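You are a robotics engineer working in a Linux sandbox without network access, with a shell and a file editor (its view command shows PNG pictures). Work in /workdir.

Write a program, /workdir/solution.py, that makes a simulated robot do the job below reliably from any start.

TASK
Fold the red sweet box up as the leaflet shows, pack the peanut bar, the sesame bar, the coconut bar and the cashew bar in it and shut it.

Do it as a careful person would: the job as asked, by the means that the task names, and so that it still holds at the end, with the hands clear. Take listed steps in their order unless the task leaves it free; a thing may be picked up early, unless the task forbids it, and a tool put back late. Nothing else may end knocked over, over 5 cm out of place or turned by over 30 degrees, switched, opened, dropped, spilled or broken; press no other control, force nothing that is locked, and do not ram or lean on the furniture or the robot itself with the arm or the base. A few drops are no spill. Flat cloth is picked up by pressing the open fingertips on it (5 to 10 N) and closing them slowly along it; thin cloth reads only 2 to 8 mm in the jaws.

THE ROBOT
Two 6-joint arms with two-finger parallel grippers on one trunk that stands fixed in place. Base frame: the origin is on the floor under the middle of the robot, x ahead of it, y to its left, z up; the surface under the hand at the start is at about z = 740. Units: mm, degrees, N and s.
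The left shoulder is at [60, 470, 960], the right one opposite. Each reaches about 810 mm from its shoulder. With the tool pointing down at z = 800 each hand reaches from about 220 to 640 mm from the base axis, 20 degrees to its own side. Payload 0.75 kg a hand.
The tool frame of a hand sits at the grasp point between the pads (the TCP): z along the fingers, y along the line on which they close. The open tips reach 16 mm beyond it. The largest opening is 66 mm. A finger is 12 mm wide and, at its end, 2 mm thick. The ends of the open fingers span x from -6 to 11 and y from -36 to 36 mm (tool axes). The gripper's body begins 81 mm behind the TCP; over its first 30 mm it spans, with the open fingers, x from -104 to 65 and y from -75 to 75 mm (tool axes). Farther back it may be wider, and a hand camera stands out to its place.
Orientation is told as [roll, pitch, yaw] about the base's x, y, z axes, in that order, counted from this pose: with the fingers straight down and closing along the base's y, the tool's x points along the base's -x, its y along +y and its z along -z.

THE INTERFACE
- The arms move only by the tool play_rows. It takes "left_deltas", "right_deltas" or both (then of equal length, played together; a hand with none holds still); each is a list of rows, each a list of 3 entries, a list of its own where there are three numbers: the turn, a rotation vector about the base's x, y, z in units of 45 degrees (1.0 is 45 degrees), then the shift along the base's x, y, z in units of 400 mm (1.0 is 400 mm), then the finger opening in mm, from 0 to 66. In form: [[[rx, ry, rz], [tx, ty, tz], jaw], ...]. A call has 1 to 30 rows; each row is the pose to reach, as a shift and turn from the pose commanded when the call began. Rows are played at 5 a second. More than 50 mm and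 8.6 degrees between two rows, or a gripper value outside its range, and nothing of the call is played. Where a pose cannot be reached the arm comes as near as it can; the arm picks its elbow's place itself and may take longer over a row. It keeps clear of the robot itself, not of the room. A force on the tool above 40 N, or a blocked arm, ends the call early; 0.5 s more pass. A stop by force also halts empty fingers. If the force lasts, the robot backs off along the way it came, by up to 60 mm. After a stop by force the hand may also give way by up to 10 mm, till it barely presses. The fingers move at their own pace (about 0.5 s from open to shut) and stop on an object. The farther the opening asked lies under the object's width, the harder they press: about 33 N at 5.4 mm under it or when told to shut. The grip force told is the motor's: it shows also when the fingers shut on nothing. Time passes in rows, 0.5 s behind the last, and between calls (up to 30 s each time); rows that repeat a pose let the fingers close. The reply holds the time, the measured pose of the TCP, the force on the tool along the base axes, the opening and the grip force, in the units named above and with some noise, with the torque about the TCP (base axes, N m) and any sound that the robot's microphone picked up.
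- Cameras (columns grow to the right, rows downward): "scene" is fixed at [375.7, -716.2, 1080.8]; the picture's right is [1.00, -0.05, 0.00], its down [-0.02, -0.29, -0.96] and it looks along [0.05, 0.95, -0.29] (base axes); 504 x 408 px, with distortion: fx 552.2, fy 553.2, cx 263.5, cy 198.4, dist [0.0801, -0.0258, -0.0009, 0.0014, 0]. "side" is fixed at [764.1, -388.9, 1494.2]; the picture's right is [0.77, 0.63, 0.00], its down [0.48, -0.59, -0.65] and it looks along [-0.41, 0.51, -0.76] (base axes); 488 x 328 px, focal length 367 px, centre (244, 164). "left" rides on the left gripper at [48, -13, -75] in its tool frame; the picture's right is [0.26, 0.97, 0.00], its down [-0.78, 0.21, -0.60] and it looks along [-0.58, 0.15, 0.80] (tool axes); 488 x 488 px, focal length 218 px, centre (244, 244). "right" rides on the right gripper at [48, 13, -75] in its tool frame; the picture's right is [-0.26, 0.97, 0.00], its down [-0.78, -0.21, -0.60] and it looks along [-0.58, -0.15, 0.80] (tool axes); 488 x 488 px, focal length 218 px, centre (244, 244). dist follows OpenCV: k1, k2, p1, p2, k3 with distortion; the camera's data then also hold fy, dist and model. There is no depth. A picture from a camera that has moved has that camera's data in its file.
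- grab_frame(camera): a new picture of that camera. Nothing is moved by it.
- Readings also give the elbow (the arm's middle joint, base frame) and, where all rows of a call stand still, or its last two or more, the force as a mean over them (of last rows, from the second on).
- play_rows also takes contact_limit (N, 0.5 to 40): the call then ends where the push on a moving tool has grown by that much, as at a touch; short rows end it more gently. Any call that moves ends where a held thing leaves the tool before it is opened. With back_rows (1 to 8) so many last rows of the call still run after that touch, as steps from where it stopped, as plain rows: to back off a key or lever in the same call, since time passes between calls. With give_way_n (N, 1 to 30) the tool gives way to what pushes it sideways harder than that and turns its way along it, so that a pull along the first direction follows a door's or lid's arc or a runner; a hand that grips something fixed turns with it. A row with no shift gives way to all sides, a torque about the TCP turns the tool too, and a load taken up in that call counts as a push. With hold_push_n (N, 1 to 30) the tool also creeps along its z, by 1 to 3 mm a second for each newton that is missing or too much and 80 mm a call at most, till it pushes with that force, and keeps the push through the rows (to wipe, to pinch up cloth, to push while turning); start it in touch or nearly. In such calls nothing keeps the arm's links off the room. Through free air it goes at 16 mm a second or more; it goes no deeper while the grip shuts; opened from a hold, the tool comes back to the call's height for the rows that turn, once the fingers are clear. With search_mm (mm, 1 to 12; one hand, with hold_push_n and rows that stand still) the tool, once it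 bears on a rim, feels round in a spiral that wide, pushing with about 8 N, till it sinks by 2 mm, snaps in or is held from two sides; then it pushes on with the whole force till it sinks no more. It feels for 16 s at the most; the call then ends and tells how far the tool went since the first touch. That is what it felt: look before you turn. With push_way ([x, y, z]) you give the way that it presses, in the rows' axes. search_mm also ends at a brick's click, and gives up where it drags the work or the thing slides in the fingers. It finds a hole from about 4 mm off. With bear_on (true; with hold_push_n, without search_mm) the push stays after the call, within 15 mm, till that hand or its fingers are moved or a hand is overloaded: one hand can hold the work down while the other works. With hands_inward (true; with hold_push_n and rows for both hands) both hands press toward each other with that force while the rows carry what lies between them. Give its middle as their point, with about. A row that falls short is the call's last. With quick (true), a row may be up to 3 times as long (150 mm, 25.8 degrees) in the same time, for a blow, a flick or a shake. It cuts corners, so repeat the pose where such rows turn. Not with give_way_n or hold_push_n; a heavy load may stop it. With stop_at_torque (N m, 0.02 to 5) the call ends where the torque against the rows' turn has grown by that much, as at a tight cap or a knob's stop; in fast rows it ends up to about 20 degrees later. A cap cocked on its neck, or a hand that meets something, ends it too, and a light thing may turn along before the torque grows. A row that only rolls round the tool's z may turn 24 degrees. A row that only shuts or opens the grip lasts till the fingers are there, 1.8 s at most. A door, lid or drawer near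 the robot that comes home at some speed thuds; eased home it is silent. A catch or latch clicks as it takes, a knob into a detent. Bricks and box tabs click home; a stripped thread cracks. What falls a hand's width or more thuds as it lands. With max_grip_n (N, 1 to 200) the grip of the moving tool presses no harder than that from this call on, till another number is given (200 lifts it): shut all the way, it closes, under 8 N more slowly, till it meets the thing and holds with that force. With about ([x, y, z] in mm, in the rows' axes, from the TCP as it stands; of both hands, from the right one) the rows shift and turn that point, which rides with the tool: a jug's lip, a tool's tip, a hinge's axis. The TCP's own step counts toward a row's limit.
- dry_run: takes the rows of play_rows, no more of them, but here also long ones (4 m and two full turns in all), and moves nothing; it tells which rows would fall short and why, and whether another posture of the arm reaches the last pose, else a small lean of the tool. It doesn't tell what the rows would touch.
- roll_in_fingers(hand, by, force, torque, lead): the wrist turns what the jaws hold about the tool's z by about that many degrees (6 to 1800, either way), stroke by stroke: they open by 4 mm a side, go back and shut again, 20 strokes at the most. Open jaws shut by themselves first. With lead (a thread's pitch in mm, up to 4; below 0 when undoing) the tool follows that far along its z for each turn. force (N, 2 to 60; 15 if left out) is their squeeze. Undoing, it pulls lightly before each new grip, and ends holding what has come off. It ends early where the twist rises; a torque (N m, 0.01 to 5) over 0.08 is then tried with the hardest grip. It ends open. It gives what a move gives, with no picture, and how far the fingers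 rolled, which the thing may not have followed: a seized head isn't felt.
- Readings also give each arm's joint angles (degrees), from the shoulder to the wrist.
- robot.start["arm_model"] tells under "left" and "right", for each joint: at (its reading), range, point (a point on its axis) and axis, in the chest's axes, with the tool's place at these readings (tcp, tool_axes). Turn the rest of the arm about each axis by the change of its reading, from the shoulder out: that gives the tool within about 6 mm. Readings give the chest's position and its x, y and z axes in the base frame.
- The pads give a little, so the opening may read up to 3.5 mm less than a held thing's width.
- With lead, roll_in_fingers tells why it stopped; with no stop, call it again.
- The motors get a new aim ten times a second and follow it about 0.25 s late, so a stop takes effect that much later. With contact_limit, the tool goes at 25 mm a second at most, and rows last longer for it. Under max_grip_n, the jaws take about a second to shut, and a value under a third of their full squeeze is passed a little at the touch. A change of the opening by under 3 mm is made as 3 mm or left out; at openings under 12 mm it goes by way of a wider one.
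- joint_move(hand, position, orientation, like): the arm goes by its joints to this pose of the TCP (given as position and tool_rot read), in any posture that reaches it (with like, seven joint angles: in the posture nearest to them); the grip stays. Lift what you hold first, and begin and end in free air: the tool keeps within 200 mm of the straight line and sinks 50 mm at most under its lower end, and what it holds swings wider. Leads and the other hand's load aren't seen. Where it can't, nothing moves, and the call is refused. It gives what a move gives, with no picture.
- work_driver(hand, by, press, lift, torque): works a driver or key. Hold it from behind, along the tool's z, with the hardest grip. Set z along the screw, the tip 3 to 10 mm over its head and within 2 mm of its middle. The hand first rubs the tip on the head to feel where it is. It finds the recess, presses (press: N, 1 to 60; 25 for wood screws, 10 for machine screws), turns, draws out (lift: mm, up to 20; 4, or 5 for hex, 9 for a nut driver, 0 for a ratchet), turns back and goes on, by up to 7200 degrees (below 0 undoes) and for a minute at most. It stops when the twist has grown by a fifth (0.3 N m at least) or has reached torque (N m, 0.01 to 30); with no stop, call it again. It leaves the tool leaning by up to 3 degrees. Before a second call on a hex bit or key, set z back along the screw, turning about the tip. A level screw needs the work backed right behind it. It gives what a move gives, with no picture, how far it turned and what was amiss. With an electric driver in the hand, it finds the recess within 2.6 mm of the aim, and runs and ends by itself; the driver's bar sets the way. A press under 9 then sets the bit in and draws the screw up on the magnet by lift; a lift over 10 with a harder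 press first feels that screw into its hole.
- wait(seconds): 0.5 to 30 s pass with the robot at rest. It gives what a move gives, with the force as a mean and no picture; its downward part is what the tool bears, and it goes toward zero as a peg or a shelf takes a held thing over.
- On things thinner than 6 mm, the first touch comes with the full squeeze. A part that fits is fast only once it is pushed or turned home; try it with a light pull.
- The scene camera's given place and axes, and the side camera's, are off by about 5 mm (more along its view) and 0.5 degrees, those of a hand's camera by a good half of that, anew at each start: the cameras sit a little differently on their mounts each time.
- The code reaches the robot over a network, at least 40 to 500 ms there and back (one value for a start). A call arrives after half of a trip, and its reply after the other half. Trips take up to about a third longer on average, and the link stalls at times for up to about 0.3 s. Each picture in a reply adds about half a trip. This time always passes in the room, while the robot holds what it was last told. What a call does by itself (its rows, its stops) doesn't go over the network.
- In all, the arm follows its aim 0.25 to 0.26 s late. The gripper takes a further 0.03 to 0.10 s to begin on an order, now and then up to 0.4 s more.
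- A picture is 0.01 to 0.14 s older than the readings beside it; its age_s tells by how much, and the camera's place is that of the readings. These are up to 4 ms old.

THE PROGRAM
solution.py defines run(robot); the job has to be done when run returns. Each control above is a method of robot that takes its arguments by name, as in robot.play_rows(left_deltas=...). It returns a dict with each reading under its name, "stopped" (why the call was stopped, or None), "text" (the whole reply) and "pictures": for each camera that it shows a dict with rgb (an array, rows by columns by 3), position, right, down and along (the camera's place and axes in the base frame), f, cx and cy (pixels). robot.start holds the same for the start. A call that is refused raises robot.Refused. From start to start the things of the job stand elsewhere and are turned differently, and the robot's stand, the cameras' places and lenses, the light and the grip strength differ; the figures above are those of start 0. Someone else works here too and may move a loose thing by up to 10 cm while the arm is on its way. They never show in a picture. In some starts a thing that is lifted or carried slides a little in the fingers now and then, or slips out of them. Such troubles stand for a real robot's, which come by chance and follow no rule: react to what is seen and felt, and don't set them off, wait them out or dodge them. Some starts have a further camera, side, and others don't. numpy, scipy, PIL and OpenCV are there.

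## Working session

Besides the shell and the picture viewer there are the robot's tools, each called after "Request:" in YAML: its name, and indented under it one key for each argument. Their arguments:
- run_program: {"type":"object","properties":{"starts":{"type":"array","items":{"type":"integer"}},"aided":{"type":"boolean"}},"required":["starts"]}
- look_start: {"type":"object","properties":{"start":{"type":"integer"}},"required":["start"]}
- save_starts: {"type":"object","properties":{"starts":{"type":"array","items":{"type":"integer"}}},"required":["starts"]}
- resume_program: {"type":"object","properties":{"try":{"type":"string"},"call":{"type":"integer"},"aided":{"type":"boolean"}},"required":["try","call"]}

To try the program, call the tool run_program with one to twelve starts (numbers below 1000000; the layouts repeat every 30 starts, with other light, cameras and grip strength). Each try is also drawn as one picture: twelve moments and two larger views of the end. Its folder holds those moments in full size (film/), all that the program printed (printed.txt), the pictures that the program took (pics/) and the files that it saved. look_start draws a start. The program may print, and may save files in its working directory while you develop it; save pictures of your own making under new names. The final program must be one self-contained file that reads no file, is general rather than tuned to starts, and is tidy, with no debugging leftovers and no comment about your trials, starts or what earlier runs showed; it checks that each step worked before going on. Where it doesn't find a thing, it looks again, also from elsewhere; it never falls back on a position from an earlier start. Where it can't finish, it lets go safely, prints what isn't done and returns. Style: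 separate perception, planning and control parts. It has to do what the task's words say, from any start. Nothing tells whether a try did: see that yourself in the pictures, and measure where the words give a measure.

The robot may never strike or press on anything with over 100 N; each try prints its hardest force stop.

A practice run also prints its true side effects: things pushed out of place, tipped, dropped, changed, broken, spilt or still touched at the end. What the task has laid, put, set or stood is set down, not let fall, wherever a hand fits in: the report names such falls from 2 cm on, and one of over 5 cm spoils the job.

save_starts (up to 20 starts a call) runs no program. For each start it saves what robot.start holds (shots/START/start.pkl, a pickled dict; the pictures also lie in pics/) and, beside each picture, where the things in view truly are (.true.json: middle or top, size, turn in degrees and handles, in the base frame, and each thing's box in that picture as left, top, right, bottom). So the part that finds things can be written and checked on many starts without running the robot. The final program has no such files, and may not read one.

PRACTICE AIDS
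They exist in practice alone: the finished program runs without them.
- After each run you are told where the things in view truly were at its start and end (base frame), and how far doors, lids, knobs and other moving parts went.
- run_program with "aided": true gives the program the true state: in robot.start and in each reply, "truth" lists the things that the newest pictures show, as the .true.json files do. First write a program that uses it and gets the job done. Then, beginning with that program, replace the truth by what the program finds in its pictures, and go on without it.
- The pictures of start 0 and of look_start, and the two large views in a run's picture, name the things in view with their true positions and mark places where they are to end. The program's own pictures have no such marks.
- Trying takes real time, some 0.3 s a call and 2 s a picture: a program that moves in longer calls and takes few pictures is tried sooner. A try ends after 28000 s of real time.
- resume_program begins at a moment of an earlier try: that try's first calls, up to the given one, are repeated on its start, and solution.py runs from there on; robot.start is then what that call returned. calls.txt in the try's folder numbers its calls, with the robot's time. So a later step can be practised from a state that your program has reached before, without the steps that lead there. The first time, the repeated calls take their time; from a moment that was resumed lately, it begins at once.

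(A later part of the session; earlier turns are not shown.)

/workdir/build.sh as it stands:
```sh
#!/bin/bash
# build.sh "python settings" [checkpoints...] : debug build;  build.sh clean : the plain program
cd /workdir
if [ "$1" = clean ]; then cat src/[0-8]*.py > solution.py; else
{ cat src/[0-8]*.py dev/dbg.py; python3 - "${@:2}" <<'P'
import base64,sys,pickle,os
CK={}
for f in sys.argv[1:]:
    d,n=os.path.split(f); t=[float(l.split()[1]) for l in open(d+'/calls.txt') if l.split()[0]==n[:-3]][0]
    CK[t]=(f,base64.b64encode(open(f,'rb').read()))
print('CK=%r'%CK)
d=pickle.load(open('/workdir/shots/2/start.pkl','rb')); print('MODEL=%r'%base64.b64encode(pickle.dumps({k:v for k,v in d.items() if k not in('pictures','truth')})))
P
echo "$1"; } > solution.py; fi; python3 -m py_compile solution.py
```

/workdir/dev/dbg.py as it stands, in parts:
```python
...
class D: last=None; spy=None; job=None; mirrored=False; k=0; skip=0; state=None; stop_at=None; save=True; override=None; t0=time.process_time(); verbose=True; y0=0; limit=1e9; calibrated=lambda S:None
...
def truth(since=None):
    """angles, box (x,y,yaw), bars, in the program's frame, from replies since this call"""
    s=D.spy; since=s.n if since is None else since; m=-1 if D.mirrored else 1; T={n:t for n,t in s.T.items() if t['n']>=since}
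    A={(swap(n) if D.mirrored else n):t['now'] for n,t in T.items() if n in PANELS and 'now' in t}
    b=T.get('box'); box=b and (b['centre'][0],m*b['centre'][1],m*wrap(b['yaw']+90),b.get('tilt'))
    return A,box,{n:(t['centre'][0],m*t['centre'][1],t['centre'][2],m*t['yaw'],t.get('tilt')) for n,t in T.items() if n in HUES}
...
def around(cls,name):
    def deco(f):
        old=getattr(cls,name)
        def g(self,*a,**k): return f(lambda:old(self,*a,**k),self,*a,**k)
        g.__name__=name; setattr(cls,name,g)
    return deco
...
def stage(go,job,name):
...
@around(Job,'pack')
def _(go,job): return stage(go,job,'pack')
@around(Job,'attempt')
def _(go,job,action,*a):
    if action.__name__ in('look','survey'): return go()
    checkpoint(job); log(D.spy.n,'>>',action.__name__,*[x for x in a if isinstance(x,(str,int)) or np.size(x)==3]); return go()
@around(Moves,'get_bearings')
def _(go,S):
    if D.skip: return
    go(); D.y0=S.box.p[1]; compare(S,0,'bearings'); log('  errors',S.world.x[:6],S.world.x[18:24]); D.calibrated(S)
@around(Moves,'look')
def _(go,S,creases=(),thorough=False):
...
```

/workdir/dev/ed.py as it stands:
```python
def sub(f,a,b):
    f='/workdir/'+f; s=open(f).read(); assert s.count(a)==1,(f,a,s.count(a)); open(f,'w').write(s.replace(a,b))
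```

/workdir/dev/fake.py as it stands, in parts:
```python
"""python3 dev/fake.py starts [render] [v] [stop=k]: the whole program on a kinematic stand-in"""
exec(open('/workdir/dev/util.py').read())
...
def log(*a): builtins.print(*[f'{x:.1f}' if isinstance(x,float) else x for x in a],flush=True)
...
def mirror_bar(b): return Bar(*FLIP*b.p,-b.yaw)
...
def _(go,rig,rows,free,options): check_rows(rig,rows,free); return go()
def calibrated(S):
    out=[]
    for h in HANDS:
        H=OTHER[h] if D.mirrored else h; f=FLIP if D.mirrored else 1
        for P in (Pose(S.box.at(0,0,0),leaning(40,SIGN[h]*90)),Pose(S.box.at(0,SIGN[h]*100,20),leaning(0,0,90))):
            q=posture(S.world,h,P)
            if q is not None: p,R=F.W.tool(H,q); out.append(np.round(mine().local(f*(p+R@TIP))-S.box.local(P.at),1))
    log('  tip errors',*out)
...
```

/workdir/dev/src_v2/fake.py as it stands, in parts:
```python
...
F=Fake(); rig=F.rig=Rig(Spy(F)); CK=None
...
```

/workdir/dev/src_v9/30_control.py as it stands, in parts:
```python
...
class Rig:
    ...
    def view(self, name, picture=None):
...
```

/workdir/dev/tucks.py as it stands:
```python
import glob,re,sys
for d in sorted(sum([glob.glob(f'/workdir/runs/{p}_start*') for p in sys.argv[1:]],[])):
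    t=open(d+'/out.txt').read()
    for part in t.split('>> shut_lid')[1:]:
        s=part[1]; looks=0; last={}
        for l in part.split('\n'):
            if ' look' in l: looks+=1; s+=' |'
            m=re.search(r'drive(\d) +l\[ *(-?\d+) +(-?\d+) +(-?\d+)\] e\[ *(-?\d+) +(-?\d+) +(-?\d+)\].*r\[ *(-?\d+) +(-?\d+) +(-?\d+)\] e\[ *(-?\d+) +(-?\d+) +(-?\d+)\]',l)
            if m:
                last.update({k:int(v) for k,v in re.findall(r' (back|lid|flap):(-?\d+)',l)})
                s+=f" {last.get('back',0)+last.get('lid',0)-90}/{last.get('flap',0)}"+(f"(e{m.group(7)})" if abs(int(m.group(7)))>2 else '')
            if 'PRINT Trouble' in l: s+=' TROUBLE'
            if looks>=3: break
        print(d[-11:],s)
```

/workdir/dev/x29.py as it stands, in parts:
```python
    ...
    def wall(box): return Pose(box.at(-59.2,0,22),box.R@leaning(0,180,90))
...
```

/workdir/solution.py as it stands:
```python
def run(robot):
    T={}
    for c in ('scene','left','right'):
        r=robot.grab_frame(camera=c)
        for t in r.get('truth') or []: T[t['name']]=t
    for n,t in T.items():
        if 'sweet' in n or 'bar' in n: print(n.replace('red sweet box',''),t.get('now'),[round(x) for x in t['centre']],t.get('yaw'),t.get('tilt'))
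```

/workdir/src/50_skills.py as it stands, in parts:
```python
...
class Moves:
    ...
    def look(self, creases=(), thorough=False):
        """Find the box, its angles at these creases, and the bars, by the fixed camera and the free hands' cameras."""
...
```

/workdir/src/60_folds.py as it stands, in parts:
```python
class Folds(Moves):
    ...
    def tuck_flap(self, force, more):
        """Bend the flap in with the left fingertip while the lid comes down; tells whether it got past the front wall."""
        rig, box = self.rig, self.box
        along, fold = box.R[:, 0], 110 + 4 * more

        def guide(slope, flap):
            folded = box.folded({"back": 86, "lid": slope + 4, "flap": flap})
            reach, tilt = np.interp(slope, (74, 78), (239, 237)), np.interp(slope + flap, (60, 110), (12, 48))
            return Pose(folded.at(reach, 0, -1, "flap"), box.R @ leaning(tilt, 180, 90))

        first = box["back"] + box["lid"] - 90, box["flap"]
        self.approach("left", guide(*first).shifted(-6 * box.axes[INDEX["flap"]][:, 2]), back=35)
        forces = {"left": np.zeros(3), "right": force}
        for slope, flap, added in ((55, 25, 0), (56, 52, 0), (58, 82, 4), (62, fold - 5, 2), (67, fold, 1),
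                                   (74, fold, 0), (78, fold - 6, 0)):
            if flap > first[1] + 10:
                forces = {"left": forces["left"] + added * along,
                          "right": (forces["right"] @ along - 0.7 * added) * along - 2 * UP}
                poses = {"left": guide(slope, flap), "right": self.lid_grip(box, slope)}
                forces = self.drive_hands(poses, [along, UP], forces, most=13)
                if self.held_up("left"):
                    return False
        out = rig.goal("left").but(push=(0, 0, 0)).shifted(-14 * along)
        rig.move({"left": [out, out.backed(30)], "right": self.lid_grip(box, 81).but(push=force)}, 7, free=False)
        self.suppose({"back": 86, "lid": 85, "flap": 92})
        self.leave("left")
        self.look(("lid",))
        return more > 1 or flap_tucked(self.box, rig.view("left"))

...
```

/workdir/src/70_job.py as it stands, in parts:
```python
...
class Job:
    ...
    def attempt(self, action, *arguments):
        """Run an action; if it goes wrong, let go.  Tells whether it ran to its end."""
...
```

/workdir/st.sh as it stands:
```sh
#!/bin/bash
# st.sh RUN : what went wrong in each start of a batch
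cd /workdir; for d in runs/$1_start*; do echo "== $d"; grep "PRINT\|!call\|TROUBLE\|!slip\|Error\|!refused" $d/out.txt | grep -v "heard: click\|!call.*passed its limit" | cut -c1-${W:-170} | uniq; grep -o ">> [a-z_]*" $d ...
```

```bash
cd /workdir && python3 - <<'P'
import sys; sys.path.insert(0,'dev')
from ed import sub
sub('src/60_folds.py','''"""Bend the flap in with the left fingertip while the lid comes down; tells whether it got past the front wall."""''','''"""Bend the flap in with the left fingertip as the lid comes down; tells whether it is behind the wall."""''')
sub('dev/fake.py','''def calibrated(S):''','''@around(Skills,'slide')
def _(go,S,name):
    a=S.bars[name].p; go(); b=S.bars[name]; F.bars[name]=mirror_bar(b) if D.mirrored else Bar(*b.p,b.yaw); log('   slid',name,a,b.p)
def calibrated(S):''')
P
./build.sh clean && time ./fk.sh 5,2,11,1086 10,17,21,1003; tail -25 tmp/f1.txt | cut -c1-200
```

```text
5 p 3 drags 1 carry 2 ['END n=625 t=1341 cpu=30'] [] 
2 p 2 drags 1 carry 2 ['END n=608 t=1320 cpu=29'] [] 
11 p 2 drags 1 carry 2 ['END n=608 t=1317 cpu=29'] [] 
1086 p 2 drags 1 carry 2 ['END n=602 t=1319 cpu=27'] [] 
10 p 1 drags 3 carry 2 ['END n=627 t=1355 cpu=28'] [] 
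17 p 3 drags 1 carry 2 ['END n=625 t=1343 cpu=30'] [] 
21 p 1 drags 1 carry 2 ['END n=593 t=1297 cpu=25'] [] 
1003 p 3 drags 1 carry 2 ['END n=626 t=1350 cpu=29'] [] 
('lock_front', 'approach', 'left', 'hand') 8 starts; worst [(-2, '10'), (-2, '1003'), (-2, '1086')]
('lock_front', 'leave', 'left', 'hand') 8 starts; worst [(-13, '10'), (-13, '1003'), (-13, '1086')]
('move_bar', 'lay_down', 'left', 'bar') 8 starts; worst [(-4, '10'), (-4, '1003'), (-4, '17')]
('move_bar', 'lay_down', 'right', 'bar') 8 starts; worst [(-4, '10'), (-4, '1003'), (-4, '1086')]
('move_bar', 'move_bar', 'left', 'bar') 8 starts; worst [(-4, '1003'), (-4, '1086'), (-4, '11')]
('move_bar', 'move_bar', 'right', 'bar') 8 starts; worst [(-4, '10'), (-4, '1003'), (-4, '1086')]
('move_bar', 'move_bar', 'right', 'leaflet') 1 starts; worst [(-16, '10')]
('move_bar', 'move_bar', 'right', 'stand') 1 starts; worst [(-1, '11')]
('move_bar', 'travel', 'right', 'stand') 1 starts; worst [(-1, '11')]
('park', 'follow', 'left', 'bar') 1 starts; worst [(-5, '1086')]
('park', 'move_bar', 'left', 'bar') 7 starts; worst [(-4, '1003'), (-4, '1086'), (-4, '11')]
('park', 'move_bar', 'right', 'bar') 5 starts; worst [(-4, '10'), (-4, '1003'), (-4, '17')]
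('park', 'slide', 'left', 'bar') 1 starts; worst [(-2, '1086')]
447 >> fold_wing right 0
=== 15 double_wing right n=457 t=1030 cpu=19
457 >> double_wing right 0
=== 16 fold_flap  n=469 t=1059 cpu=20
469 >> fold_flap 0
=== 17 pack n=489 t=1108 cpu=20
489 >> move_bar peanut bar
   ? call 494 ['move_bar']  right {'bar': -4}
   laid peanut bar [278.6  19.2 743. ] 83 in box [ 1.6 62.   3. ] HIGH 187
506 >> move_bar sesame bar
   ? call 511 ['move_bar']  right {'bar': -4}
   ? call 518 ['bring', 'lay_down']  right {'bar': -4}
   laid sesame bar [319.3  14.2 743. ] 83 in box [ 1.6 21.   3. ] HIGH 171
523 >> move_bar coconut bar
   ? call 528 ['move_bar']  left {'bar': -4}
   laid coconut bar [401.7   4.  743. ] -97 in box [  1.6 -62.    3. ] HIGH 64
541 >> move_bar cashew bar
   ? call 546 ['move_bar']  left {'bar': -3}
   ? call 554 ['bring', 'lay_down']  left {'bar': -3}
   laid cashew bar [361.   9. 743.] 83 in box [  1.6 -21.    3. ] HIGH 64
=== 18 shut_lid  n=559 t=1234 cpu=26
559 >> shut_lid 0
PRINT The box is folded, packed and shut.
END n=602 t=1319 cpu=27
rows 3782 pictures 205 sum 105248.943
real	2m7.934s
user	3m47.668s
sys	0m0.628s
```

```bash
cd /workdir && python3 - <<'P'
import sys; sys.path.insert(0,'dev')
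from ed import sub
sub('dev/dbg.py','''def _(go,job): return stage(go,job,'pack')''','''def _(go,job):
    def both():
        for name in D.slides: job.attempt(job.skills.slide,name); job.skills.look()
        go()
    return stage(both,job,'pack')
D.slides=()
@around(Skills,'slide')
def _(go,S,name):
    a=S.bars[name].p; t=truth(0)[2].get(name); go(); S.rig.view('scene'); S.rig.view('left'); S.rig.view('right'); u=truth(0)[2].get(name)
    log('   SLIDE',name,'from',a,'by',S.bars[name].p-a,'truly',t and np.round(t[:4],1),u and np.round(np.subtract(u[:4],t[:4]),1),u and u[4])''')
P
./build.sh "D.override=0; D.verbose=2; D.limit=3600; D.slides=('peanut bar','cashew bar')"
```

```text
(no output)
```

Request:
run_program:
  starts: [91,100,101,96,48,130,131,107]
  aided: true

```text
start 91: the program ran to its end; ended at 1362 s after 702 calls; force stops 0; side effects: none; picture: runs/068_start91/film.png
truly, at the start (base frame, mm): red sweet box middle [365.0, 93.0, 741.0], turned -101.0 degrees; peanut bar middle [340.0, 356.0, 748.0], turned 173.0 degrees; red sweet box inside top [367.0, 93.0, 743.0], turned -101.0 degrees; sesame bar middle [462.0, 325.0, 748.0], turned -95.0 degrees; coconut bar middle [343.0, -159.0, 748.0], turned -91.0 degrees; cashew bar middle [431.0, -179.0, 748.0], turned -107.0 degrees; red sweet box right side middle [342.0, -27.0, 741.0], turned to 0.0 degrees (shut 90.0, open 0.0); red sweet box right back ear middle [423.0, -42.0, 741.0], turned to 0.0 degrees (shut 90.0, open 0.0); red sweet box right front ear middle [259.0, -10.0, 741.0], turned to -0.0 degrees (shut 90.0, open 0.0); red sweet box right lid wing middle [505.0, -48.0, 741.0], turned to 0.0 degrees (shut 90.0, open 0.0); red sweet box back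 wall middle [447.0, 77.0, 741.0], turned to -0.0 degrees (shut 90.0, open 0.0); red sweet box front wall middle [284.0, 109.0, 741.0], turned to -0.0 degrees (shut 90.0, open 0.0); red sweet box wall top middle [260.0, 114.0, 741.0], turned to -0.0 degrees (shut 90.0, open 0.0); red sweet box inner wall middle [237.0, 118.0, 741.0], turned to 0.0 degrees (shut 90.0, open 0.0); red sweet box lid middle [524.0, 62.0, 741.0], turned to -0.0 degrees (shut 90.0, open 0.0); red sweet box left side middle [389.0, 213.0, 741.0], turned to 0.0 degrees (shut 90.0, open 0.0)
truly, at the end (base frame, mm): red sweet box middle [334.0, -2.0, 741.0], turned -8.0 degrees; peanut bar middle [267.0, 11.0, 751.0], turned 84.0 degrees; red sweet box inside top [334.0, 0.0, 743.0], turned -8.0 degrees; sesame bar middle [308.0, 8.0, 751.0], turned -103.0 degrees; coconut bar middle [406.0, -10.0, 751.0], turned -91.0 degrees; cashew bar middle [354.0, -7.0, 751.0], turned -98.0 degrees; red sweet box wall top middle [326.0, -61.0, 783.0], turned to 89.0 degrees (shut 90.0, open 0.0); red sweet box front wall middle [325.0, -64.0, 762.0], turned to 89.2 degrees (shut 90.0, open 0.0); red sweet box back wall middle [342.0, 61.0, 762.0], turned to 87.0 degrees (shut 90.0, open 0.0); red sweet box inner wall middle [326.0, -57.0, 763.0], turned to 90.0 degrees (shut 90.0, open 0.0); red sweet box left back ear middle [264.0, 68.0, 762.0], turned to 89.3 degrees (shut 90.0, open 0.0); red sweet box lid flap middle [327.0, -52.0, 763.0], turned to 84.7 degrees (shut 90.0, open 0.0); red sweet box right front ear middle [401.0, -71.0, 762.0], turned to 89.5 degrees (shut 90.0, open 0.0); red sweet box left front ear middle [250.0, -50.0, 762.0], turned to 89.5 degrees (shut 90.0, open 0.0);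 red sweet box right back ear middle [420.0, 47.0, 762.0], turned to 89.3 degrees (shut 90.0, open 0.0); red sweet box lid middle [335.0, 5.0, 781.0], turned to 94.7 degrees (shut 90.0, open 0.0)
truly, parts that move: red sweet box right side turns from 90 (shut) to 0 (open) degrees: 0 at the start, 0 to 143.4 on the way, 89.4 at the end; red sweet box right back ear turns from 90 (shut) to 0 (open) degrees: 0 at the start, -20.8 to 135.8 on the way, 89.3 at the end; red sweet box right front ear turns from 90 (shut) to 0 (open) degrees: -0 at the start, -20.9 to 135.4 on the way, 89.5 at the end; red sweet box right lid wing turns from 90 (shut) to 0 (open) degrees: 0 at the start, -0.3 to 161 on the way, 91.1 at the end; red sweet box back wall turns from 90 (shut) to 0 (open) degrees: -0 at the start, -0.2 to 90.7 on the way, 87 at the end; red sweet box front wall turns from 90 (shut) to 0 (open) degrees: -0 at the start, -0.1 to 90.7 on the way, 89.2 at the end; red sweet box wall top turns from 90 (shut) to 0 (open) degrees: -0 at the start, -0 to 93.9 on the way, 89 at the end; red sweet box inner wall turns from 90 (shut) to 0 (open) degrees: 0 at the start, 0 to 129.3 on the way, 90 at the end

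start 100: the program ran to its end; ended at 1645 s after 764 calls; force stops 0; side effects: none; picture: runs/068_start100/film.png
truly, at the start (base frame, mm): red sweet box middle [439.0, -52.0, 742.0], turned 24.0 degrees; peanut bar middle [255.0, 286.0, 748.0], turned -76.0 degrees; red sweet box inside top [438.0, -51.0, 743.0], turned 24.0 degrees; sesame bar middle [358.0, 290.0, 748.0], turned -111.0 degrees; coconut bar middle [302.0, -238.0, 748.0], turned -32.0 degrees; cashew bar middle [592.0, -232.0, 748.0], turned -11.0 degrees; red sweet box left front ear middle [362.0, -179.0, 742.0], turned to -0.0 degrees (shut 90.0, open 0.0); red sweet box left side middle [327.0, -102.0, 742.0], turned to -0.0 degrees (shut 90.0, open 0.0); red sweet box wall top middle [483.0, -150.0, 742.0], turned to 0.0 degrees (shut 90.0, open 0.0); red sweet box inner wall middle [492.0, -171.0, 742.0], turned to 0.0 degrees (shut 90.0, open 0.0); red sweet box front wall middle [473.0, -128.0, 742.0], turned to -0.0 degrees (shut 90.0, open 0.0); red sweet box left back ear middle [294.0, -26.0, 742.0], turned to 0.0 degrees (shut 90.0, open 0.0); red sweet box back wall middle [405.0, 24.0, 742.0], turned to -0.0 degrees (shut 90.0, open 0.0); red sweet box left lid wing middle [270.0, 52.0, 742.0], turned to 0.0 degrees (shut 90.0, open 0.0); red sweet box lid flap middle [343.0, 162.0, 742.0], turned to -0.0 degrees (shut 90.0, open 0.0); red sweet box right front ear middle [585.0, -80.0, 742.0], turned to -0.0 degrees (shut 90.0, open 0.0)
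truly, at the end (base frame, mm): red sweet box middle [336.0, 1.0, 741.0], turned -172.0 degrees; peanut bar middle [401.0, 7.0, 751.0], turned 97.0 degrees; red sweet box inside top [336.0, 0.0, 743.0], turned -172.0 degrees; sesame bar middle [360.0, 2.0, 751.0], turned -79.0 degrees; coconut bar middle [271.0, -13.0, 751.0], turned -85.0 degrees; cashew bar middle [316.0, -6.0, 751.0], turned 98.0 degrees; red sweet box wall top middle [328.0, 60.0, 783.0], turned to 88.1 degrees (shut 90.0, open 0.0); red sweet box front wall middle [327.0, 64.0, 762.0], turned to 89.2 degrees (shut 90.0, open 0.0); red sweet box back wall middle [344.0, -62.0, 762.0], turned to 87.0 degrees (shut 90.0, open 0.0); red sweet box inner wall middle [328.0, 57.0, 763.0], turned to 90.9 degrees (shut 90.0, open 0.0); red sweet box lid flap middle [329.0, 52.0, 764.0], turned to 85.3 degrees (shut 90.0, open 0.0); red sweet box left front ear middle [403.0, 70.0, 762.0], turned to 89.5 degrees (shut 90.0, open 0.0); red sweet box right back ear middle [266.0, -68.0, 762.0], turned to 89.3 degrees (shut 90.0, open 0.0); red sweet box right front ear middle [252.0, 50.0, 762.0], turned to 89.5 degrees (shut 90.0, open 0.0); red sweet box left back ear middle [422.0, -47.0, 762.0], turned to 89.3 degrees (shut 90.0, open 0.0); red sweet box lid middle [337.0, -6.0, 781.0], turned to 94.1 degrees (shut 90.0, open 0.0)
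truly, parts that move: red sweet box left front ear turns from 90 (shut) to 0 (open) degrees: -0 at the start, -39.7 to 136.3 on the way, 89.5 at the end; red sweet box left side turns from 90 (shut) to 0 (open) degrees: -0 at the start, -0 to 149.2 on the way, 89.2 at the end; red sweet box wall top turns from 90 (shut) to 0 (open) degrees: 0 at the start, 0 to 94.2 on the way, 88.1 at the end; red sweet box inner wall turns from 90 (shut) to 0 (open) degrees: 0 at the start, 0 to 129.9 on the way, 90.9 at the end; red sweet box front wall turns from 90 (shut) to 0 (open) degrees: -0 at the start, -0.1 to 90.7 on the way, 89.2 at the end; red sweet box left back ear turns from 90 (shut) to 0 (open) degrees: 0 at the start, -39.7 to 134.5 on the way, 89.3 at the end; red sweet box back wall turns from 90 (shut) to 0 (open) degrees: -0 at the start, -0.1 to 90.7 on the way, 87 at the end; red sweet box left lid wing turns from 90 (shut) to 0 (open) degrees: 0 at the start, -0.1 to 162 on the way, 94.5 at the end

start 101: the program ran to its end; ended at 1480 s after 710 calls; force stops 0; side effects: none; picture: runs/068_start101/film.png
truly, at the start (base frame, mm): red sweet box middle [350.0, 56.0, 741.0], turned -112.0 degrees; peanut bar middle [228.0, 425.0, 748.0], turned -170.0 degrees; red sweet box inside top [352.0, 55.0, 743.0], turned -112.0 degrees; sesame bar middle [326.0, 358.0, 748.0], turned 85.0 degrees; coconut bar middle [252.0, -176.0, 748.0], turned 35.0 degrees; cashew bar middle [500.0, -181.0, 748.0], turned 161.0 degrees; red sweet box right side middle [304.0, -57.0, 741.0], turned to 0.0 degrees (shut 90.0, open 0.0); red sweet box right back ear middle [381.0, -88.0, 741.0], turned to 0.0 degrees (shut 90.0, open 0.0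); red sweet box back wall middle [427.0, 25.0, 741.0], turned to -0.0 degrees (shut 90.0, open 0.0); red sweet box right lid wing middle [460.0, -110.0, 741.0], turned to 0.0 degrees (shut 90.0, open 0.0); red sweet box right front ear middle [226.0, -25.0, 741.0], turned to -0.0 degrees (shut 90.0, open 0.0); red sweet box left front ear middle [318.0, 201.0, 741.0], turned to -0.0 degrees (shut 90.0, open 0.0); red sweet box lid middle [500.0, -5.0, 741.0], turned to -0.0 degrees (shut 90.0, open 0.0); red sweet box left side middle [396.0, 169.0, 741.0], turned to 0.0 degrees (shut 90.0, open 0.0); red sweet box front wall middle [273.0, 88.0, 741.0], turned to -0.0 degrees (shut 90.0, open 0.0); red sweet box wall top middle [251.0, 97.0, 741.0], turned to -0.0 degrees (shut 90.0, open 0.0)
truly, at the end (base frame, mm): red sweet box middle [341.0, -1.0, 741.0], turned -8.0 degrees; peanut bar middle [276.0, 7.0, 751.0], turned 84.0 degrees; red sweet box inside top [342.0, 1.0, 743.0], turned -8.0 degrees; sesame bar middle [321.0, 5.0, 751.0], turned 81.0 degrees; coconut bar middle [412.0, -9.0, 751.0], turned -96.0 degrees; cashew bar middle [365.0, -1.0, 751.0], turned -98.0 degrees; red sweet box wall top middle [333.0, -60.0, 783.0], turned to 88.6 degrees (shut 90.0, open 0.0); red sweet box back wall middle [350.0, 62.0, 762.0], turned to 87.0 degrees (shut 90.0, open 0.0); red sweet box front wall middle [333.0, -63.0, 762.0], turned to 89.2 degrees (shut 90.0, open 0.0); red sweet box left back ear middle [272.0, 69.0, 762.0], turned to 89.3 degrees (shut 90.0, open 0.0); red sweet box inner wall middle [334.0, -56.0, 763.0], turned to 90.4 degrees (shut 90.0, open 0.0); red sweet box lid flap middle [334.0, -52.0, 765.0], turned to 85.6 degrees (shut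 90.0, open 0.0); red sweet box right front ear middle [408.0, -70.0, 762.0], turned to 89.5 degrees (shut 90.0, open 0.0); red sweet box left front ear middle [258.0, -49.0, 762.0], turned to 89.5 degrees (shut 90.0, open 0.0); red sweet box lid middle [342.0, 6.0, 782.0], turned to 93.7 degrees (shut 90.0, open 0.0); red sweet box left lid wing middle [247.0, 17.0, 767.0], turned to 95.9 degrees (shut 90.0, open 0.0)
truly, parts that move: red sweet box right side turns from 90 (shut) to 0 (open) degrees: 0 at the start, 0 to 146.3 on the way, 89.2 at the end; red sweet box right back ear turns from 90 (shut) to 0 (open) degrees: 0 at the start, -27.9 to 136 on the way, 89.2 at the end; red sweet box back wall turns from 90 (shut) to 0 (open) degrees: -0 at the start, -0.1 to 90.7 on the way, 87 at the end; red sweet box right lid wing turns from 90 (shut) to 0 (open) degrees: 0 at the start, -0.1 to 157.2 on the way, 91.6 at the end; red sweet box right front ear turns from 90 (shut) to 0 (open) degrees: -0 at the start, -27.9 to 135.7 on the way, 89.5 at the end; red sweet box left front ear turns from 90 (shut) to 0 (open) degrees: -0 at the start, -28.1 to 135.9 on the way, 89.5 at the end; red sweet box lid turns from 90 (shut) to 0 (open) degrees: -0 at the start, -0.1 to 93.7 on the way, 93.7 at the end; red sweet box left side turns from 90 (shut) to 0 (open) degrees: 0 at the start, 0 to 146.6 on the way, 89.2 at the end

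start 96: the program ran to its end; ended at 1727 s after 754 calls; force stops 1, the hardest at 40 N; side effects: none; picture: runs/068_start96/film.png
truly, at the start (base frame, mm): red sweet box middle [346.0, 89.0, 742.0], turned -118.0 degrees; peanut bar middle [360.0, 399.0, 748.0], turned 79.0 degrees; red sweet box inside top [348.0, 88.0, 743.0], turned -118.0 degrees; sesame bar middle [237.0, 364.0, 748.0], turned 91.0 degrees; coconut bar middle [307.0, -167.0, 748.0], turned 125.0 degrees; cashew bar middle [420.0, -109.0, 751.0], turned 132.0 degrees; red sweet box right side middle [290.0, -20.0, 742.0], turned to -0.0 degrees (shut 90.0, open 0.0); red sweet box right back ear middle [363.0, -58.0, 742.0], turned to 0.0 degrees (shut 90.0, open 0.0); red sweet box right front ear middle [215.0, 20.0, 742.0], turned to -0.0 degrees (shut 90.0, open 0.0); red sweet box left front ear middle [327.0, 236.0, 741.0], turned to 0.0 degrees (shut 90.0, open 0.0); red sweet box back wall middle [420.0, 50.0, 742.0], turned to 0.0 degrees (shut 90.0, open 0.0); red sweet box right lid wing middle [440.0, -86.0, 741.0], turned to -0.0 degrees (shut 90.0, open 0.0); red sweet box left side middle [403.0, 197.0, 741.0], turned to 0.0 degrees (shut 90.0, open 0.0); red sweet box front wall middle [272.0, 127.0, 742.0], turned to 0.0 degrees (shut 90.0, open 0.0); red sweet box wall top middle [251.0, 138.0, 742.0], turned to 0.0 degrees (shut 90.0, open 0.0); red sweet box inner wall middle [230.0, 149.0, 742.0], turned to 0.0 degrees (shut 90.0, open 0.0)
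truly, at the end (base frame, mm): red sweet box middle [342.0, 2.0, 741.0], turned -6.0 degrees; peanut bar middle [278.0, 13.0, 751.0], turned 84.0 degrees; red sweet box inside top [342.0, 3.0, 743.0], turned -6.0 degrees; sesame bar middle [315.0, 8.0, 751.0], turned 81.0 degrees; coconut bar middle [411.0, -1.0, 751.0], turned 87.0 degrees; cashew bar middle [364.0, 5.0, 751.0], turned 84.0 degrees; red sweet box wall top middle [336.0, -57.0, 783.0], turned to 88.7 degrees (shut 90.0, open 0.0); red sweet box front wall middle [336.0, -61.0, 762.0], turned to 89.2 degrees (shut 90.0, open 0.0); red sweet box back wall middle [349.0, 65.0, 762.0], turned to 87.1 degrees (shut 90.0, open 0.0); red sweet box inner wall middle [337.0, -54.0, 763.0], turned to 90.4 degrees (shut 90.0, open 0.0); red sweet box left back ear middle [270.0, 69.0, 762.0], turned to 89.3 degrees (shut 90.0, open 0.0); red sweet box lid flap middle [337.0, -49.0, 762.0], turned to 84.6 degrees (shut 90.0, open 0.0); red sweet box right front ear middle [412.0, -65.0, 762.0], turned to 89.5 degrees (shut 90.0, open 0.0); red sweet box left front ear middle [261.0, -50.0, 762.0], turned to 89.5 degrees (shut 90.0, open 0.0); red sweet box right back ear middle [426.0, 53.0, 762.0], turned to 89.3 degrees (shut 90.0, open 0.0); red sweet box lid middle [343.0, 9.0, 781.0], turned to 94.8 degrees (shut 90.0, open 0.0)
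truly, parts that move: red sweet box right side turns from 90 (shut) to 0 (open) degrees: -0 at the start, -0 to 145.3 on the way, 89.4 at the end; red sweet box right back ear turns from 90 (shut) to 0 (open) degrees: 0 at the start, -26.1 to 135.4 on the way, 89.3 at the end; red sweet box right front ear turns from 90 (shut) to 0 (open) degrees: -0 at the start, -26.1 to 135.4 on the way, 89.5 at the end; red sweet box left front ear turns from 90 (shut) to 0 (open) degrees: 0 at the start, -27.9 to 135.4 on the way, 89.5 at the end; red sweet box back wall turns from 90 (shut) to 0 (open) degrees: 0 at the start, -0.1 to 90.7 on the way, 87.1 at the end; red sweet box right lid wing turns from 90 (shut) to 0 (open) degrees: -0 at the start, -0.6 to 159.1 on the way, 94.2 at the end; red sweet box left side turns from 90 (shut) to 0 (open) degrees: 0 at the start, 0 to 146.4 on the way, 89.4 at the end; red sweet box front wall turns from 90 (shut) to 0 (open) degrees: 0 at the start, -0.1 to 90.7 on the way, 89.2 at the end

start 48: the program ran to its end; ended at 1605 s after 703 calls; force stops 0; side effects: none; picture: runs/068_start48/film.png
truly, at the start (base frame, mm): red sweet box middle [377.0, 71.0, 742.0], turned -105.0 degrees; peanut bar middle [356.0, 250.0, 750.0], turned 42.0 degrees; red sweet box inside top [379.0, 71.0, 743.0], turned -105.0 degrees; sesame bar middle [327.0, 336.0, 748.0], turned -171.0 degrees; coconut bar middle [567.0, -181.0, 748.0], turned 64.0 degrees; cashew bar middle [423.0, -250.0, 748.0], turned 42.0 degrees; red sweet box left front ear middle [328.0, 211.0, 741.0], turned to 0.0 degrees (shut 90.0, open 0.0); red sweet box left side middle [410.0, 189.0, 741.0], turned to -0.0 degrees (shut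 90.0, open 0.0); red sweet box front wall middle [297.0, 93.0, 742.0], turned to 0.0 degrees (shut 90.0, open 0.0); red sweet box left back ear middle [489.0, 167.0, 742.0], turned to 0.0 degrees (shut 90.0, open 0.0); red sweet box wall top middle [274.0, 99.0, 742.0], turned to -0.0 degrees (shut 90.0, open 0.0); red sweet box inner wall middle [252.0, 106.0, 742.0], turned to -0.0 degrees (shut 90.0, open 0.0); red sweet box back wall middle [458.0, 49.0, 742.0], turned to -0.0 degrees (shut 90.0, open 0.0); white dumpling middle [320.0, 462.0, 759.0], turned -51.0 degrees; red sweet box left lid wing middle [565.0, 136.0, 742.0], turned to 0.0 degrees (shut 90.0, open 0.0); white dumpling middle [378.0, 464.0, 759.0], turned 52.0 degrees
truly, at the end (base frame, mm): red sweet box middle [340.0, -1.0, 741.0], turned -7.0 degrees; peanut bar middle [280.0, 7.0, 751.0], turned -96.0 degrees; red sweet box inside top [340.0, 0.0, 743.0], turned -7.0 degrees; sesame bar middle [319.0, 7.0, 751.0], turned 79.0 degrees; coconut bar middle [407.0, -8.0, 751.0], turned 86.0 degrees; cashew bar middle [363.0, -5.0, 751.0], turned 83.0 degrees; red sweet box wall top middle [333.0, -61.0, 783.0], turned to 88.7 degrees (shut 90.0, open 0.0); red sweet box front wall middle [333.0, -64.0, 762.0], turned to 89.2 degrees (shut 90.0, open 0.0); red sweet box back wall middle [348.0, 62.0, 762.0], turned to 87.0 degrees (shut 90.0, open 0.0); red sweet box inner wall middle [333.0, -57.0, 763.0], turned to 90.3 degrees (shut 90.0, open 0.0); red sweet box lid flap middle [334.0, -52.0, 765.0], turned to 85.6 degrees (shut 90.0, open 0.0); red sweet box left back ear middle [270.0, 67.0, 762.0], turned to 89.3 degrees (shut 90.0, open 0.0); red sweet box right front ear middle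 [409.0, -70.0, 762.0], turned to 89.5 degrees (shut 90.0, open 0.0); red sweet box left front ear middle [257.0, -51.0, 762.0], turned to 89.5 degrees (shut 90.0, open 0.0); red sweet box right back ear middle [425.0, 48.0, 762.0], turned to 89.3 degrees (shut 90.0, open 0.0); red sweet box lid middle [341.0, 6.0, 782.0], turned to 93.8 degrees (shut 90.0, open 0.0)
truly, parts that move: red sweet box left front ear turns from 90 (shut) to 0 (open) degrees: 0 at the start, -38.8 to 135.7 on the way, 89.5 at the end; red sweet box left side turns from 90 (shut) to 0 (open) degrees: -0 at the start, -0 to 149 on the way, 89.2 at the end; red sweet box front wall turns from 90 (shut) to 0 (open) degrees: 0 at the start, -0.1 to 90.7 on the way, 89.2 at the end; red sweet box left back ear turns from 90 (shut) to 0 (open) degrees: 0 at the start, -38.7 to 136.1 on the way, 89.3 at the end; red sweet box wall top turns from 90 (shut) to 0 (open) degrees: -0 at the start, -0 to 94.1 on the way, 88.7 at the end; red sweet box inner wall turns from 90 (shut) to 0 (open) degrees: -0 at the start, -0 to 130.4 on the way, 90.3 at the end; red sweet box back wall turns from 90 (shut) to 0 (open) degrees: -0 at the start, -0.1 to 90.7 on the way, 87 at the end; red sweet box left lid wing turns from 90 (shut) to 0 (open) degrees: 0 at the start, -0.3 to 163.8 on the way, 95.7 at the end

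start 130: the program ran to its end; ended at 1520 s after 765 calls; force stops 0; side effects: none; picture: runs/068_start130/film.png
truly, at the start (base frame, mm): red sweet box middle [439.0, -52.0, 742.0], turned 24.0 degrees; peanut bar middle [255.0, 286.0, 748.0], turned -76.0 degrees; red sweet box inside top [438.0, -51.0, 743.0], turned 24.0 degrees; sesame bar middle [358.0, 290.0, 748.0], turned -111.0 degrees; coconut bar middle [302.0, -238.0, 748.0], turned -32.0 degrees; cashew bar middle [592.0, -231.0, 748.0], turned -11.0 degrees; red sweet box lid flap middle [343.0, 162.0, 742.0], turned to -0.0 degrees (shut 90.0, open 0.0); red sweet box lid middle [373.0, 95.0, 742.0], turned to 0.0 degrees (shut 90.0, open 0.0); red sweet box left front ear middle [362.0, -179.0, 742.0], turned to -0.0 degrees (shut 90.0, open 0.0); red sweet box left lid wing middle [270.0, 52.0, 742.0], turned to 0.0 degrees (shut 90.0, open 0.0); red sweet box left side middle [327.0, -102.0, 742.0], turned to -0.0 degrees (shut 90.0, open 0.0); red sweet box back wall middle [405.0, 24.0, 742.0], turned to -0.0 degrees (shut 90.0, open 0.0); red sweet box wall top middle [483.0, -150.0, 742.0], turned to 0.0 degrees (shut 90.0, open 0.0); red sweet box inner wall middle [492.0, -171.0, 742.0], turned to 0.0 degrees (shut 90.0, open 0.0); red sweet box right lid wing middle [475.0, 143.0, 742.0], turned to 0.0 degrees (shut 90.0, open 0.0); red sweet box front wall middle [473.0, -128.0, 742.0], turned to -0.0 degrees (shut 90.0, open 0.0)
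truly, at the end (base frame, mm): red sweet box middle [337.0, 0.0, 741.0], turned -171.0 degrees; peanut bar middle [407.0, 9.0, 751.0], turned 97.0 degrees; red sweet box inside top [337.0, -1.0, 743.0], turned -171.0 degrees; sesame bar middle [366.0, 3.0, 751.0], turned -74.0 degrees; coconut bar middle [268.0, -15.0, 751.0], turned -87.0 degrees; cashew bar middle [317.0, -10.0, 751.0], turned 98.0 degrees; red sweet box wall top middle [328.0, 59.0, 783.0], turned to 88.1 degrees (shut 90.0, open 0.0); red sweet box front wall middle [327.0, 63.0, 762.0], turned to 89.2 degrees (shut 90.0, open 0.0); red sweet box back wall middle [346.0, -63.0, 762.0], turned to 86.9 degrees (shut 90.0, open 0.0); red sweet box inner wall middle [328.0, 55.0, 763.0], turned to 90.9 degrees (shut 90.0, open 0.0); red sweet box right back ear middle [268.0, -70.0, 762.0], turned to 89.3 degrees (shut 90.0, open 0.0); red sweet box lid flap middle [329.0, 51.0, 765.0], turned to 85.9 degrees (shut 90.0, open 0.0); red sweet box left front ear middle [403.0, 71.0, 762.0], turned to 89.5 degrees (shut 90.0, open 0.0); red sweet box right front ear middle [252.0, 48.0, 762.0], turned to 89.5 degrees (shut 90.0, open 0.0); red sweet box left back ear middle [423.0, -46.0, 762.0], turned to 89.3 degrees (shut 90.0, open 0.0); red sweet box lid middle [338.0, -7.0, 782.0], turned to 93.5 degrees (shut 90.0, open 0.0)
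truly, parts that move: red sweet box lid flap turns from 90 (shut) to 0 (open) degrees: -0 at the start, -14.9 to 103.8 on the way, 85.9 at the end; red sweet box lid turns from 90 (shut) to 0 (open) degrees: 0 at the start, 0 to 93.5 on the way, 93.5 at the end; red sweet box left front ear turns from 90 (shut) to 0 (open) degrees: -0 at the start, -27.9 to 136.7 on the way, 89.5 at the end; red sweet box left lid wing turns from 90 (shut) to 0 (open) degrees: 0 at the start, -0.5 to 162.5 on the way, 91.9 at the end; red sweet box left side turns from 90 (shut) to 0 (open) degrees: -0 at the start, -0 to 146.2 on the way, 89.1 at the end; red sweet box back wall turns from 90 (shut) to 0 (open) degrees: -0 at the start, -0.2 to 90.6 on the way, 86.9 at the end; red sweet box wall top turns from 90 (shut) to 0 (open) degrees: 0 at the start, 0 to 93.9 on the way, 88.1 at the end; red sweet box inner wall turns from 90 (shut) to 0 (open) degrees: 0 at the start, 0 to 133.2 on the way, 90.9 at the end

start 131: the program ran to its end; ended at 1350 s after 700 calls; force stops 0; side effects: none; picture: runs/068_start131/film.png
truly, at the start (base frame, mm): red sweet box middle [350.0, 56.0, 741.0], turned -112.0 degrees; peanut bar middle [228.0, 425.0, 748.0], turned -170.0 degrees; red sweet box inside top [352.0, 55.0, 743.0], turned -112.0 degrees; sesame bar middle [326.0, 358.0, 748.0], turned 84.0 degrees; coconut bar middle [252.0, -176.0, 748.0], turned 35.0 degrees; cashew bar middle [499.0, -181.0, 748.0], turned 161.0 degrees; red sweet box right back ear middle [381.0, -88.0, 741.0], turned to 0.0 degrees (shut 90.0, open 0.0); red sweet box right side middle [304.0, -57.0, 741.0], turned to 0.0 degrees (shut 90.0, open 0.0); red sweet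 box back wall middle [427.0, 24.0, 741.0], turned to -0.0 degrees (shut 90.0, open 0.0); red sweet box right lid wing middle [460.0, -110.0, 741.0], turned to 0.0 degrees (shut 90.0, open 0.0); red sweet box right front ear middle [226.0, -25.0, 741.0], turned to -0.0 degrees (shut 90.0, open 0.0); red sweet box left front ear middle [318.0, 201.0, 741.0], turned to -0.0 degrees (shut 90.0, open 0.0); red sweet box left side middle [397.0, 169.0, 741.0], turned to 0.0 degrees (shut 90.0, open 0.0); red sweet box lid middle [500.0, -5.0, 741.0], turned to -0.0 degrees (shut 90.0, open 0.0); red sweet box front wall middle [273.0, 87.0, 741.0], turned to -0.0 degrees (shut 90.0, open 0.0); red sweet box wall top middle [251.0, 96.0, 741.0], turned to -0.0 degrees (shut 90.0, open 0.0)
truly, at the end (base frame, mm): red sweet box middle [340.0, 1.0, 741.0], turned -8.0 degrees; red sweet box inside top [340.0, 3.0, 743.0], turned -8.0 degrees; sesame bar middle [313.0, 6.0, 751.0], turned 78.0 degrees; coconut bar middle [409.0, -5.0, 751.0], turned -94.0 degrees; cashew bar middle [362.0, -2.0, 751.0], turned -98.0 degrees; red sweet box wall top middle [332.0, -58.0, 783.0], turned to 89.5 degrees (shut 90.0, open 0.0); red sweet box front wall middle [331.0, -61.0, 762.0], turned to 89.2 degrees (shut 90.0, open 0.0); red sweet box back wall middle [349.0, 64.0, 762.0], turned to 87.1 degrees (shut 90.0, open 0.0); red sweet box inner wall middle [332.0, -54.0, 762.0], turned to 89.5 degrees (shut 90.0, open 0.0); red sweet box right front ear middle [407.0, -69.0, 762.0], turned to 89.5 degrees (shut 90.0, open 0.0); red sweet box left back ear middle [271.0, 71.0, 762.0], turned to 89.3 degrees (shut 90.0, open 0.0); red sweet box lid flap middle [333.0, -50.0, 763.0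], turned to 85.0 degrees (shut 90.0, open 0.0); red sweet box left front ear middle [256.0, -47.0, 762.0], turned to 89.5 degrees (shut 90.0, open 0.0); red sweet box right back ear middle [426.0, 49.0, 762.0], turned to 89.3 degrees (shut 90.0, open 0.0); red sweet box lid middle [341.0, 8.0, 781.0], turned to 94.4 degrees (shut 90.0, open 0.0); red sweet box left lid wing middle [245.0, 20.0, 766.0], turned to 88.8 degrees (shut 90.0, open 0.0)
truly, parts that move: red sweet box right back ear turns from 90 (shut) to 0 (open) degrees: 0 at the start, -28.5 to 135.8 on the way, 89.3 at the end; red sweet box right side turns from 90 (shut) to 0 (open) degrees: 0 at the start, 0 to 146.7 on the way, 89.3 at the end; red sweet box back wall turns from 90 (shut) to 0 (open) degrees: -0 at the start, -0.2 to 90.7 on the way, 87.1 at the end; red sweet box right lid wing turns from 90 (shut) to 0 (open) degrees: 0 at the start, -0.7 to 167.3 on the way, 98.2 at the end; red sweet box right front ear turns from 90 (shut) to 0 (open) degrees: -0 at the start, -28.5 to 136.1 on the way, 89.5 at the end; red sweet box left front ear turns from 90 (shut) to 0 (open) degrees: -0 at the start, -29.1 to 135.7 on the way, 89.5 at the end; red sweet box left side turns from 90 (shut) to 0 (open) degrees: 0 at the start, 0 to 146.8 on the way, 89.5 at the end; red sweet box lid turns from 90 (shut) to 0 (open) degrees: -0 at the start, -0 to 94.4 on the way, 94.4 at the end

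start 107: the program ran to its end; ended at 1541 s after 716 calls; force stops 0; side effects: none; picture: runs/068_start107/film.png
truly, at the start (base frame, mm): red sweet box middle [400.0, -85.0, 742.0], turned -66.0 degrees; peanut bar middle [541.0, 119.0, 751.0], turned -174.0 degrees; red sweet box inside top [401.0, -84.0, 743.0], turned -66.0 degrees; sesame bar middle [338.0, 170.0, 748.0], turned -6.0 degrees; coconut bar middle [338.0, -301.0, 748.0], turned 26.0 degrees; cashew bar middle [452.0, -342.0, 748.0], turned -92.0 degrees; red sweet box left side middle [349.0, 26.0, 742.0], turned to -0.0 degrees (shut 90.0, open 0.0); red sweet box left front ear middle [272.0, -9.0, 742.0], turned to 0.0 degrees (shut 90.0, open 0.0); red sweet box left back ear middle [425.0, 60.0, 742.0], turned to 0.0 degrees (shut 90.0, open 0.0); red sweet box front wall middle [324.0, -119.0, 741.0], turned to 0.0 degrees (shut 90.0, open 0.0); red sweet box back wall middle [476.0, -50.0, 742.0], turned to 0.0 degrees (shut 90.0, open 0.0); red sweet box left lid wing middle [503.0, 85.0, 741.0], turned to -0.0 degrees (shut 90.0, open 0.0); red sweet box wall top middle [302.0, -129.0, 741.0], turned to 0.0 degrees (shut 90.0, open 0.0); red sweet box inner wall middle [281.0, -139.0, 741.0], turned to 0.0 degrees (shut 90.0, open 0.0); red sweet box right front ear middle [373.0, -231.0, 741.0], turned to 0.0 degrees (shut 90.0, open 0.0); red sweet box lid middle [547.0, -18.0, 742.0], turned to -0.0 degrees (shut 90.0, open 0.0)
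truly, at the end (base frame, mm): red sweet box middle [336.0, -2.0, 741.0], turned -174.0 degrees; peanut bar middle [400.0, 5.0, 751.0], turned 97.0 degrees; red sweet box inside top [336.0, -4.0, 743.0], turned -174.0 degrees; sesame bar middle [359.0, -1.0, 751.0], turned -84.0 degrees; coconut bar middle [269.0, -10.0, 751.0], turned -86.0 degrees; cashew bar middle [315.0, -9.0, 751.0], turned -84.0 degrees; red sweet box wall top middle [329.0, 57.0, 783.0], turned to 89.2 degrees (shut 90.0, open 0.0); red sweet box front wall middle [329.0, 61.0, 762.0], turned to 89.3 degrees (shut 90.0, open 0.0); red sweet box back wall middle [343.0, -65.0, 762.0], turned to 87.1 degrees (shut 90.0, open 0.0); red sweet box inner wall middle [330.0, 54.0, 763.0], turned to 89.8 degrees (shut 90.0, open 0.0); red sweet box lid flap middle [330.0, 49.0, 763.0], turned to 84.7 degrees (shut 90.0, open 0.0); white dumpling middle [370.0, 362.0, 759.0], turned -51.0 degrees; red sweet box left front ear middle [405.0, 66.0, 762.0], turned to 89.5 degrees (shut 90.0, open 0.0); red sweet box right front ear middle [254.0, 49.0, 762.0], turned to 89.5 degrees (shut 90.0, open 0.0); red sweet box left back ear middle [420.0, -52.0, 762.0], turned to 89.3 degrees (shut 90.0, open 0.0); white dumpling middle [428.0, 364.0, 759.0], turned 52.0 degrees
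truly, parts that move: red sweet box left side turns from 90 (shut) to 0 (open) degrees: -0 at the start, -0 to 145.6 on the way, 89.4 at the end; red sweet box left front ear turns from 90 (shut) to 0 (open) degrees: 0 at the start, -26.9 to 136.1 on the way, 89.5 at the end; red sweet box left back ear turns from 90 (shut) to 0 (open) degrees: 0 at the start, -26.8 to 136.2 on the way, 89.3 at the end; red sweet box front wall turns from 90 (shut) to 0 (open) degrees: 0 at the start, -0.1 to 90.8 on the way, 89.3 at the end; red sweet box back wall turns from 90 (shut) to 0 (open) degrees: 0 at the start, -0.2 to 90.7 on the way, 87.1 at the end; red sweet box left lid wing turns from 90 (shut) to 0 (open) degrees: -0 at the start, -0.6 to 158.6 on the way, 92.3 at the end; red sweet box wall top turns from 90 (shut) to 0 (open) degrees: 0 at the start, 0 to 93.8 on the way, 89.2 at the end; red sweet box inner wall turns from 90 (shut) to 0 (open) degrees: 0 at the start, 0 to 132.9 on the way, 89.8 at the end
```

```bash
cd /workdir; grep -H SLIDE runs/068_*/out.txt | cut -c6-200; ./st.sh 068 | grep -v '!slip' | cut -c1-260; python3 dev/tucks.py 068
```

```text
068_start100/out.txt:   SLIDE peanut bar from [259.5 284.4 740. ] by [20.  0.  0.] truly [255. 286. 748. -76.] [12. -2.  0. -1.] 0
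068_start100/out.txt:   SLIDE cashew bar from [ 591.1 -237.2  740. ] by [-10.  -17.3   0. ] truly [ 592. -232.  748.  -11.] [-10. -17.   0.   3.] 0
068_start101/out.txt:   SLIDE cashew bar from [505.  192.8 740. ] by [20.  0.  0.] truly [508. 193. 748. 121.] [17. -5.  0. -1.] 0
068_start107/out.txt:   SLIDE peanut bar from [540.6 155.9 740. ] by [-10.   17.3   0. ] truly [534. 158. 748. 150.] [-13.  16.   0.  -1.] 0
068_start107/out.txt:   SLIDE cashew bar from [ 456.  -343.1  740. ] by [20.  0.  0.] truly [ 452. -342.  748.  -92.] [18.  3.  0.  1.] 0
068_start130/out.txt:   SLIDE peanut bar from [259.5 285.2 740. ] by [20.  0.  0.] truly [255. 286. 748. -76.] [13.  0.  0.  0.] 0
068_start130/out.txt:   SLIDE cashew bar from [ 590.6 -236.9  740. ] by [-10.  -17.3   0. ] truly [ 592. -231.  748.  -11.] [-13. -17.   0.   3.] 0
068_start131/out.txt:   SLIDE cashew bar from [503.4 194.9 740. ] by [20.  0.  0.] truly [507. 196. 748. 120.] [17. -4.  0.  0.] 0
068_start48/out.txt:   SLIDE peanut bar from [ 446.3 -307.5  740. ] by [20.  0.  0.] truly [ 446. -305.  748.   31.] [16.  3.  0.  0.] 0
068_start48/out.txt:   SLIDE cashew bar from [446.6 256.8 740. ] by [20.  0.  0.] truly [445. 257. 748. -60.] [16. -1.  0.  0.] 0
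068_start91/out.txt:   SLIDE peanut bar from [ 340.6 -359.4  740. ] by [20.  0.  0.] truly [ 340. -356.  748. -173.] [13.  2.  0.  0.] 0
068_start91/out.txt:   SLIDE cashew bar from [487.7 202.8 740. ] by [20.  0.  0.] truly [483. 207. 748. 120.] [15. -3.  0.  0.] 0
068_start96/out.txt:   SLIDE peanut bar from [ 359.2 -397.6  740. ] by [20.  0.  0.] truly [ 360. -399.  748.  -79.] [18.  1.  0.  1.] 0
068_start96/out.txt:   SLIDE cashew bar from [518.8 172.2 740. ] by [  0. -20.   0.] truly [521. 170. 748. -60.] [  1. -12.   0.   0.] 0
== runs/068_start100
PRINT The box is folded, packed and shut.
parkx2 dragx5 S W L slidex2 move_barx4 shut_lid 
== runs/068_start101
PRINT Trouble in slide: no hand can get at the peanut bar
PRINT Trouble in move_bar: the peanut bar slipped from the fingers
PRINT The box is folded, packed and shut.
parkx2 drag S W L slidex2 move_barx5 shut_lid 
== runs/068_start107
PRINT The box is folded, packed and shut.
parkx3 drag S W L slidex2 move_barx4 shut_lid 
== runs/068_start130
PRINT The box is folded, packed and shut.
parkx2 dragx6 S W L slidex2 move_barx4 shut_lid 
== runs/068_start131
PRINT Trouble in slide: no hand can get at the peanut bar
PRINT The box is folded, packed and shut.
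parkx2 dragx2 S W L slidex2 move_barx4 shut_lid 
== runs/068_start48
PRINT The box is folded, packed and shut.
parkx2 drag S W L slidex2 move_barx4 shut_lid 
== runs/068_start91
PRINT The box is folded, packed and shut.
parkx2 drag S W L slidex2 move_barx4 shut_lid 
== runs/068_start96
PRINT The box is folded, packed and shut.
parkx2 dragx2 S W L slidex2 move_barx4 shut_lid 
68_start100 0 | 59/83 63/99 67/104 74/108(e-3) 79/101 | 82/90 87/89 89/87 90/86 |
68_start101 0 | 60/83 63/99 67/106 74/109 76/104 | 81/92 86/89 89/87 90/86 |
68_start107 0 | 58/84 62/95 66/97 73/101 78/100 | 81/91 85/89 89/87 91/85 |
68_start130 0 | 58/85 62/94 66/101 73/104 76/102 | 80/91 85/89 90/86 90/86 |
68_start131 0 55/58(e-3) | 58/82 63/100 67/104 74/103 79/99 | 82/90 84/90 89/87 90/86 |
068_start48 0 | 57/94 59/106 64/108(e-3) 74/105 78/102 | 81/91 86/89 90/87 90/86 |
068_start91 0 | 58/82 62/95 66/104 73/101 78/97 | 81/90 85/89 88/88 91/86 |
068_start96 0 | 59/83 62/96 67/102 73/106 76/103 | 82/90 84/90 89/87 91/85 |
```

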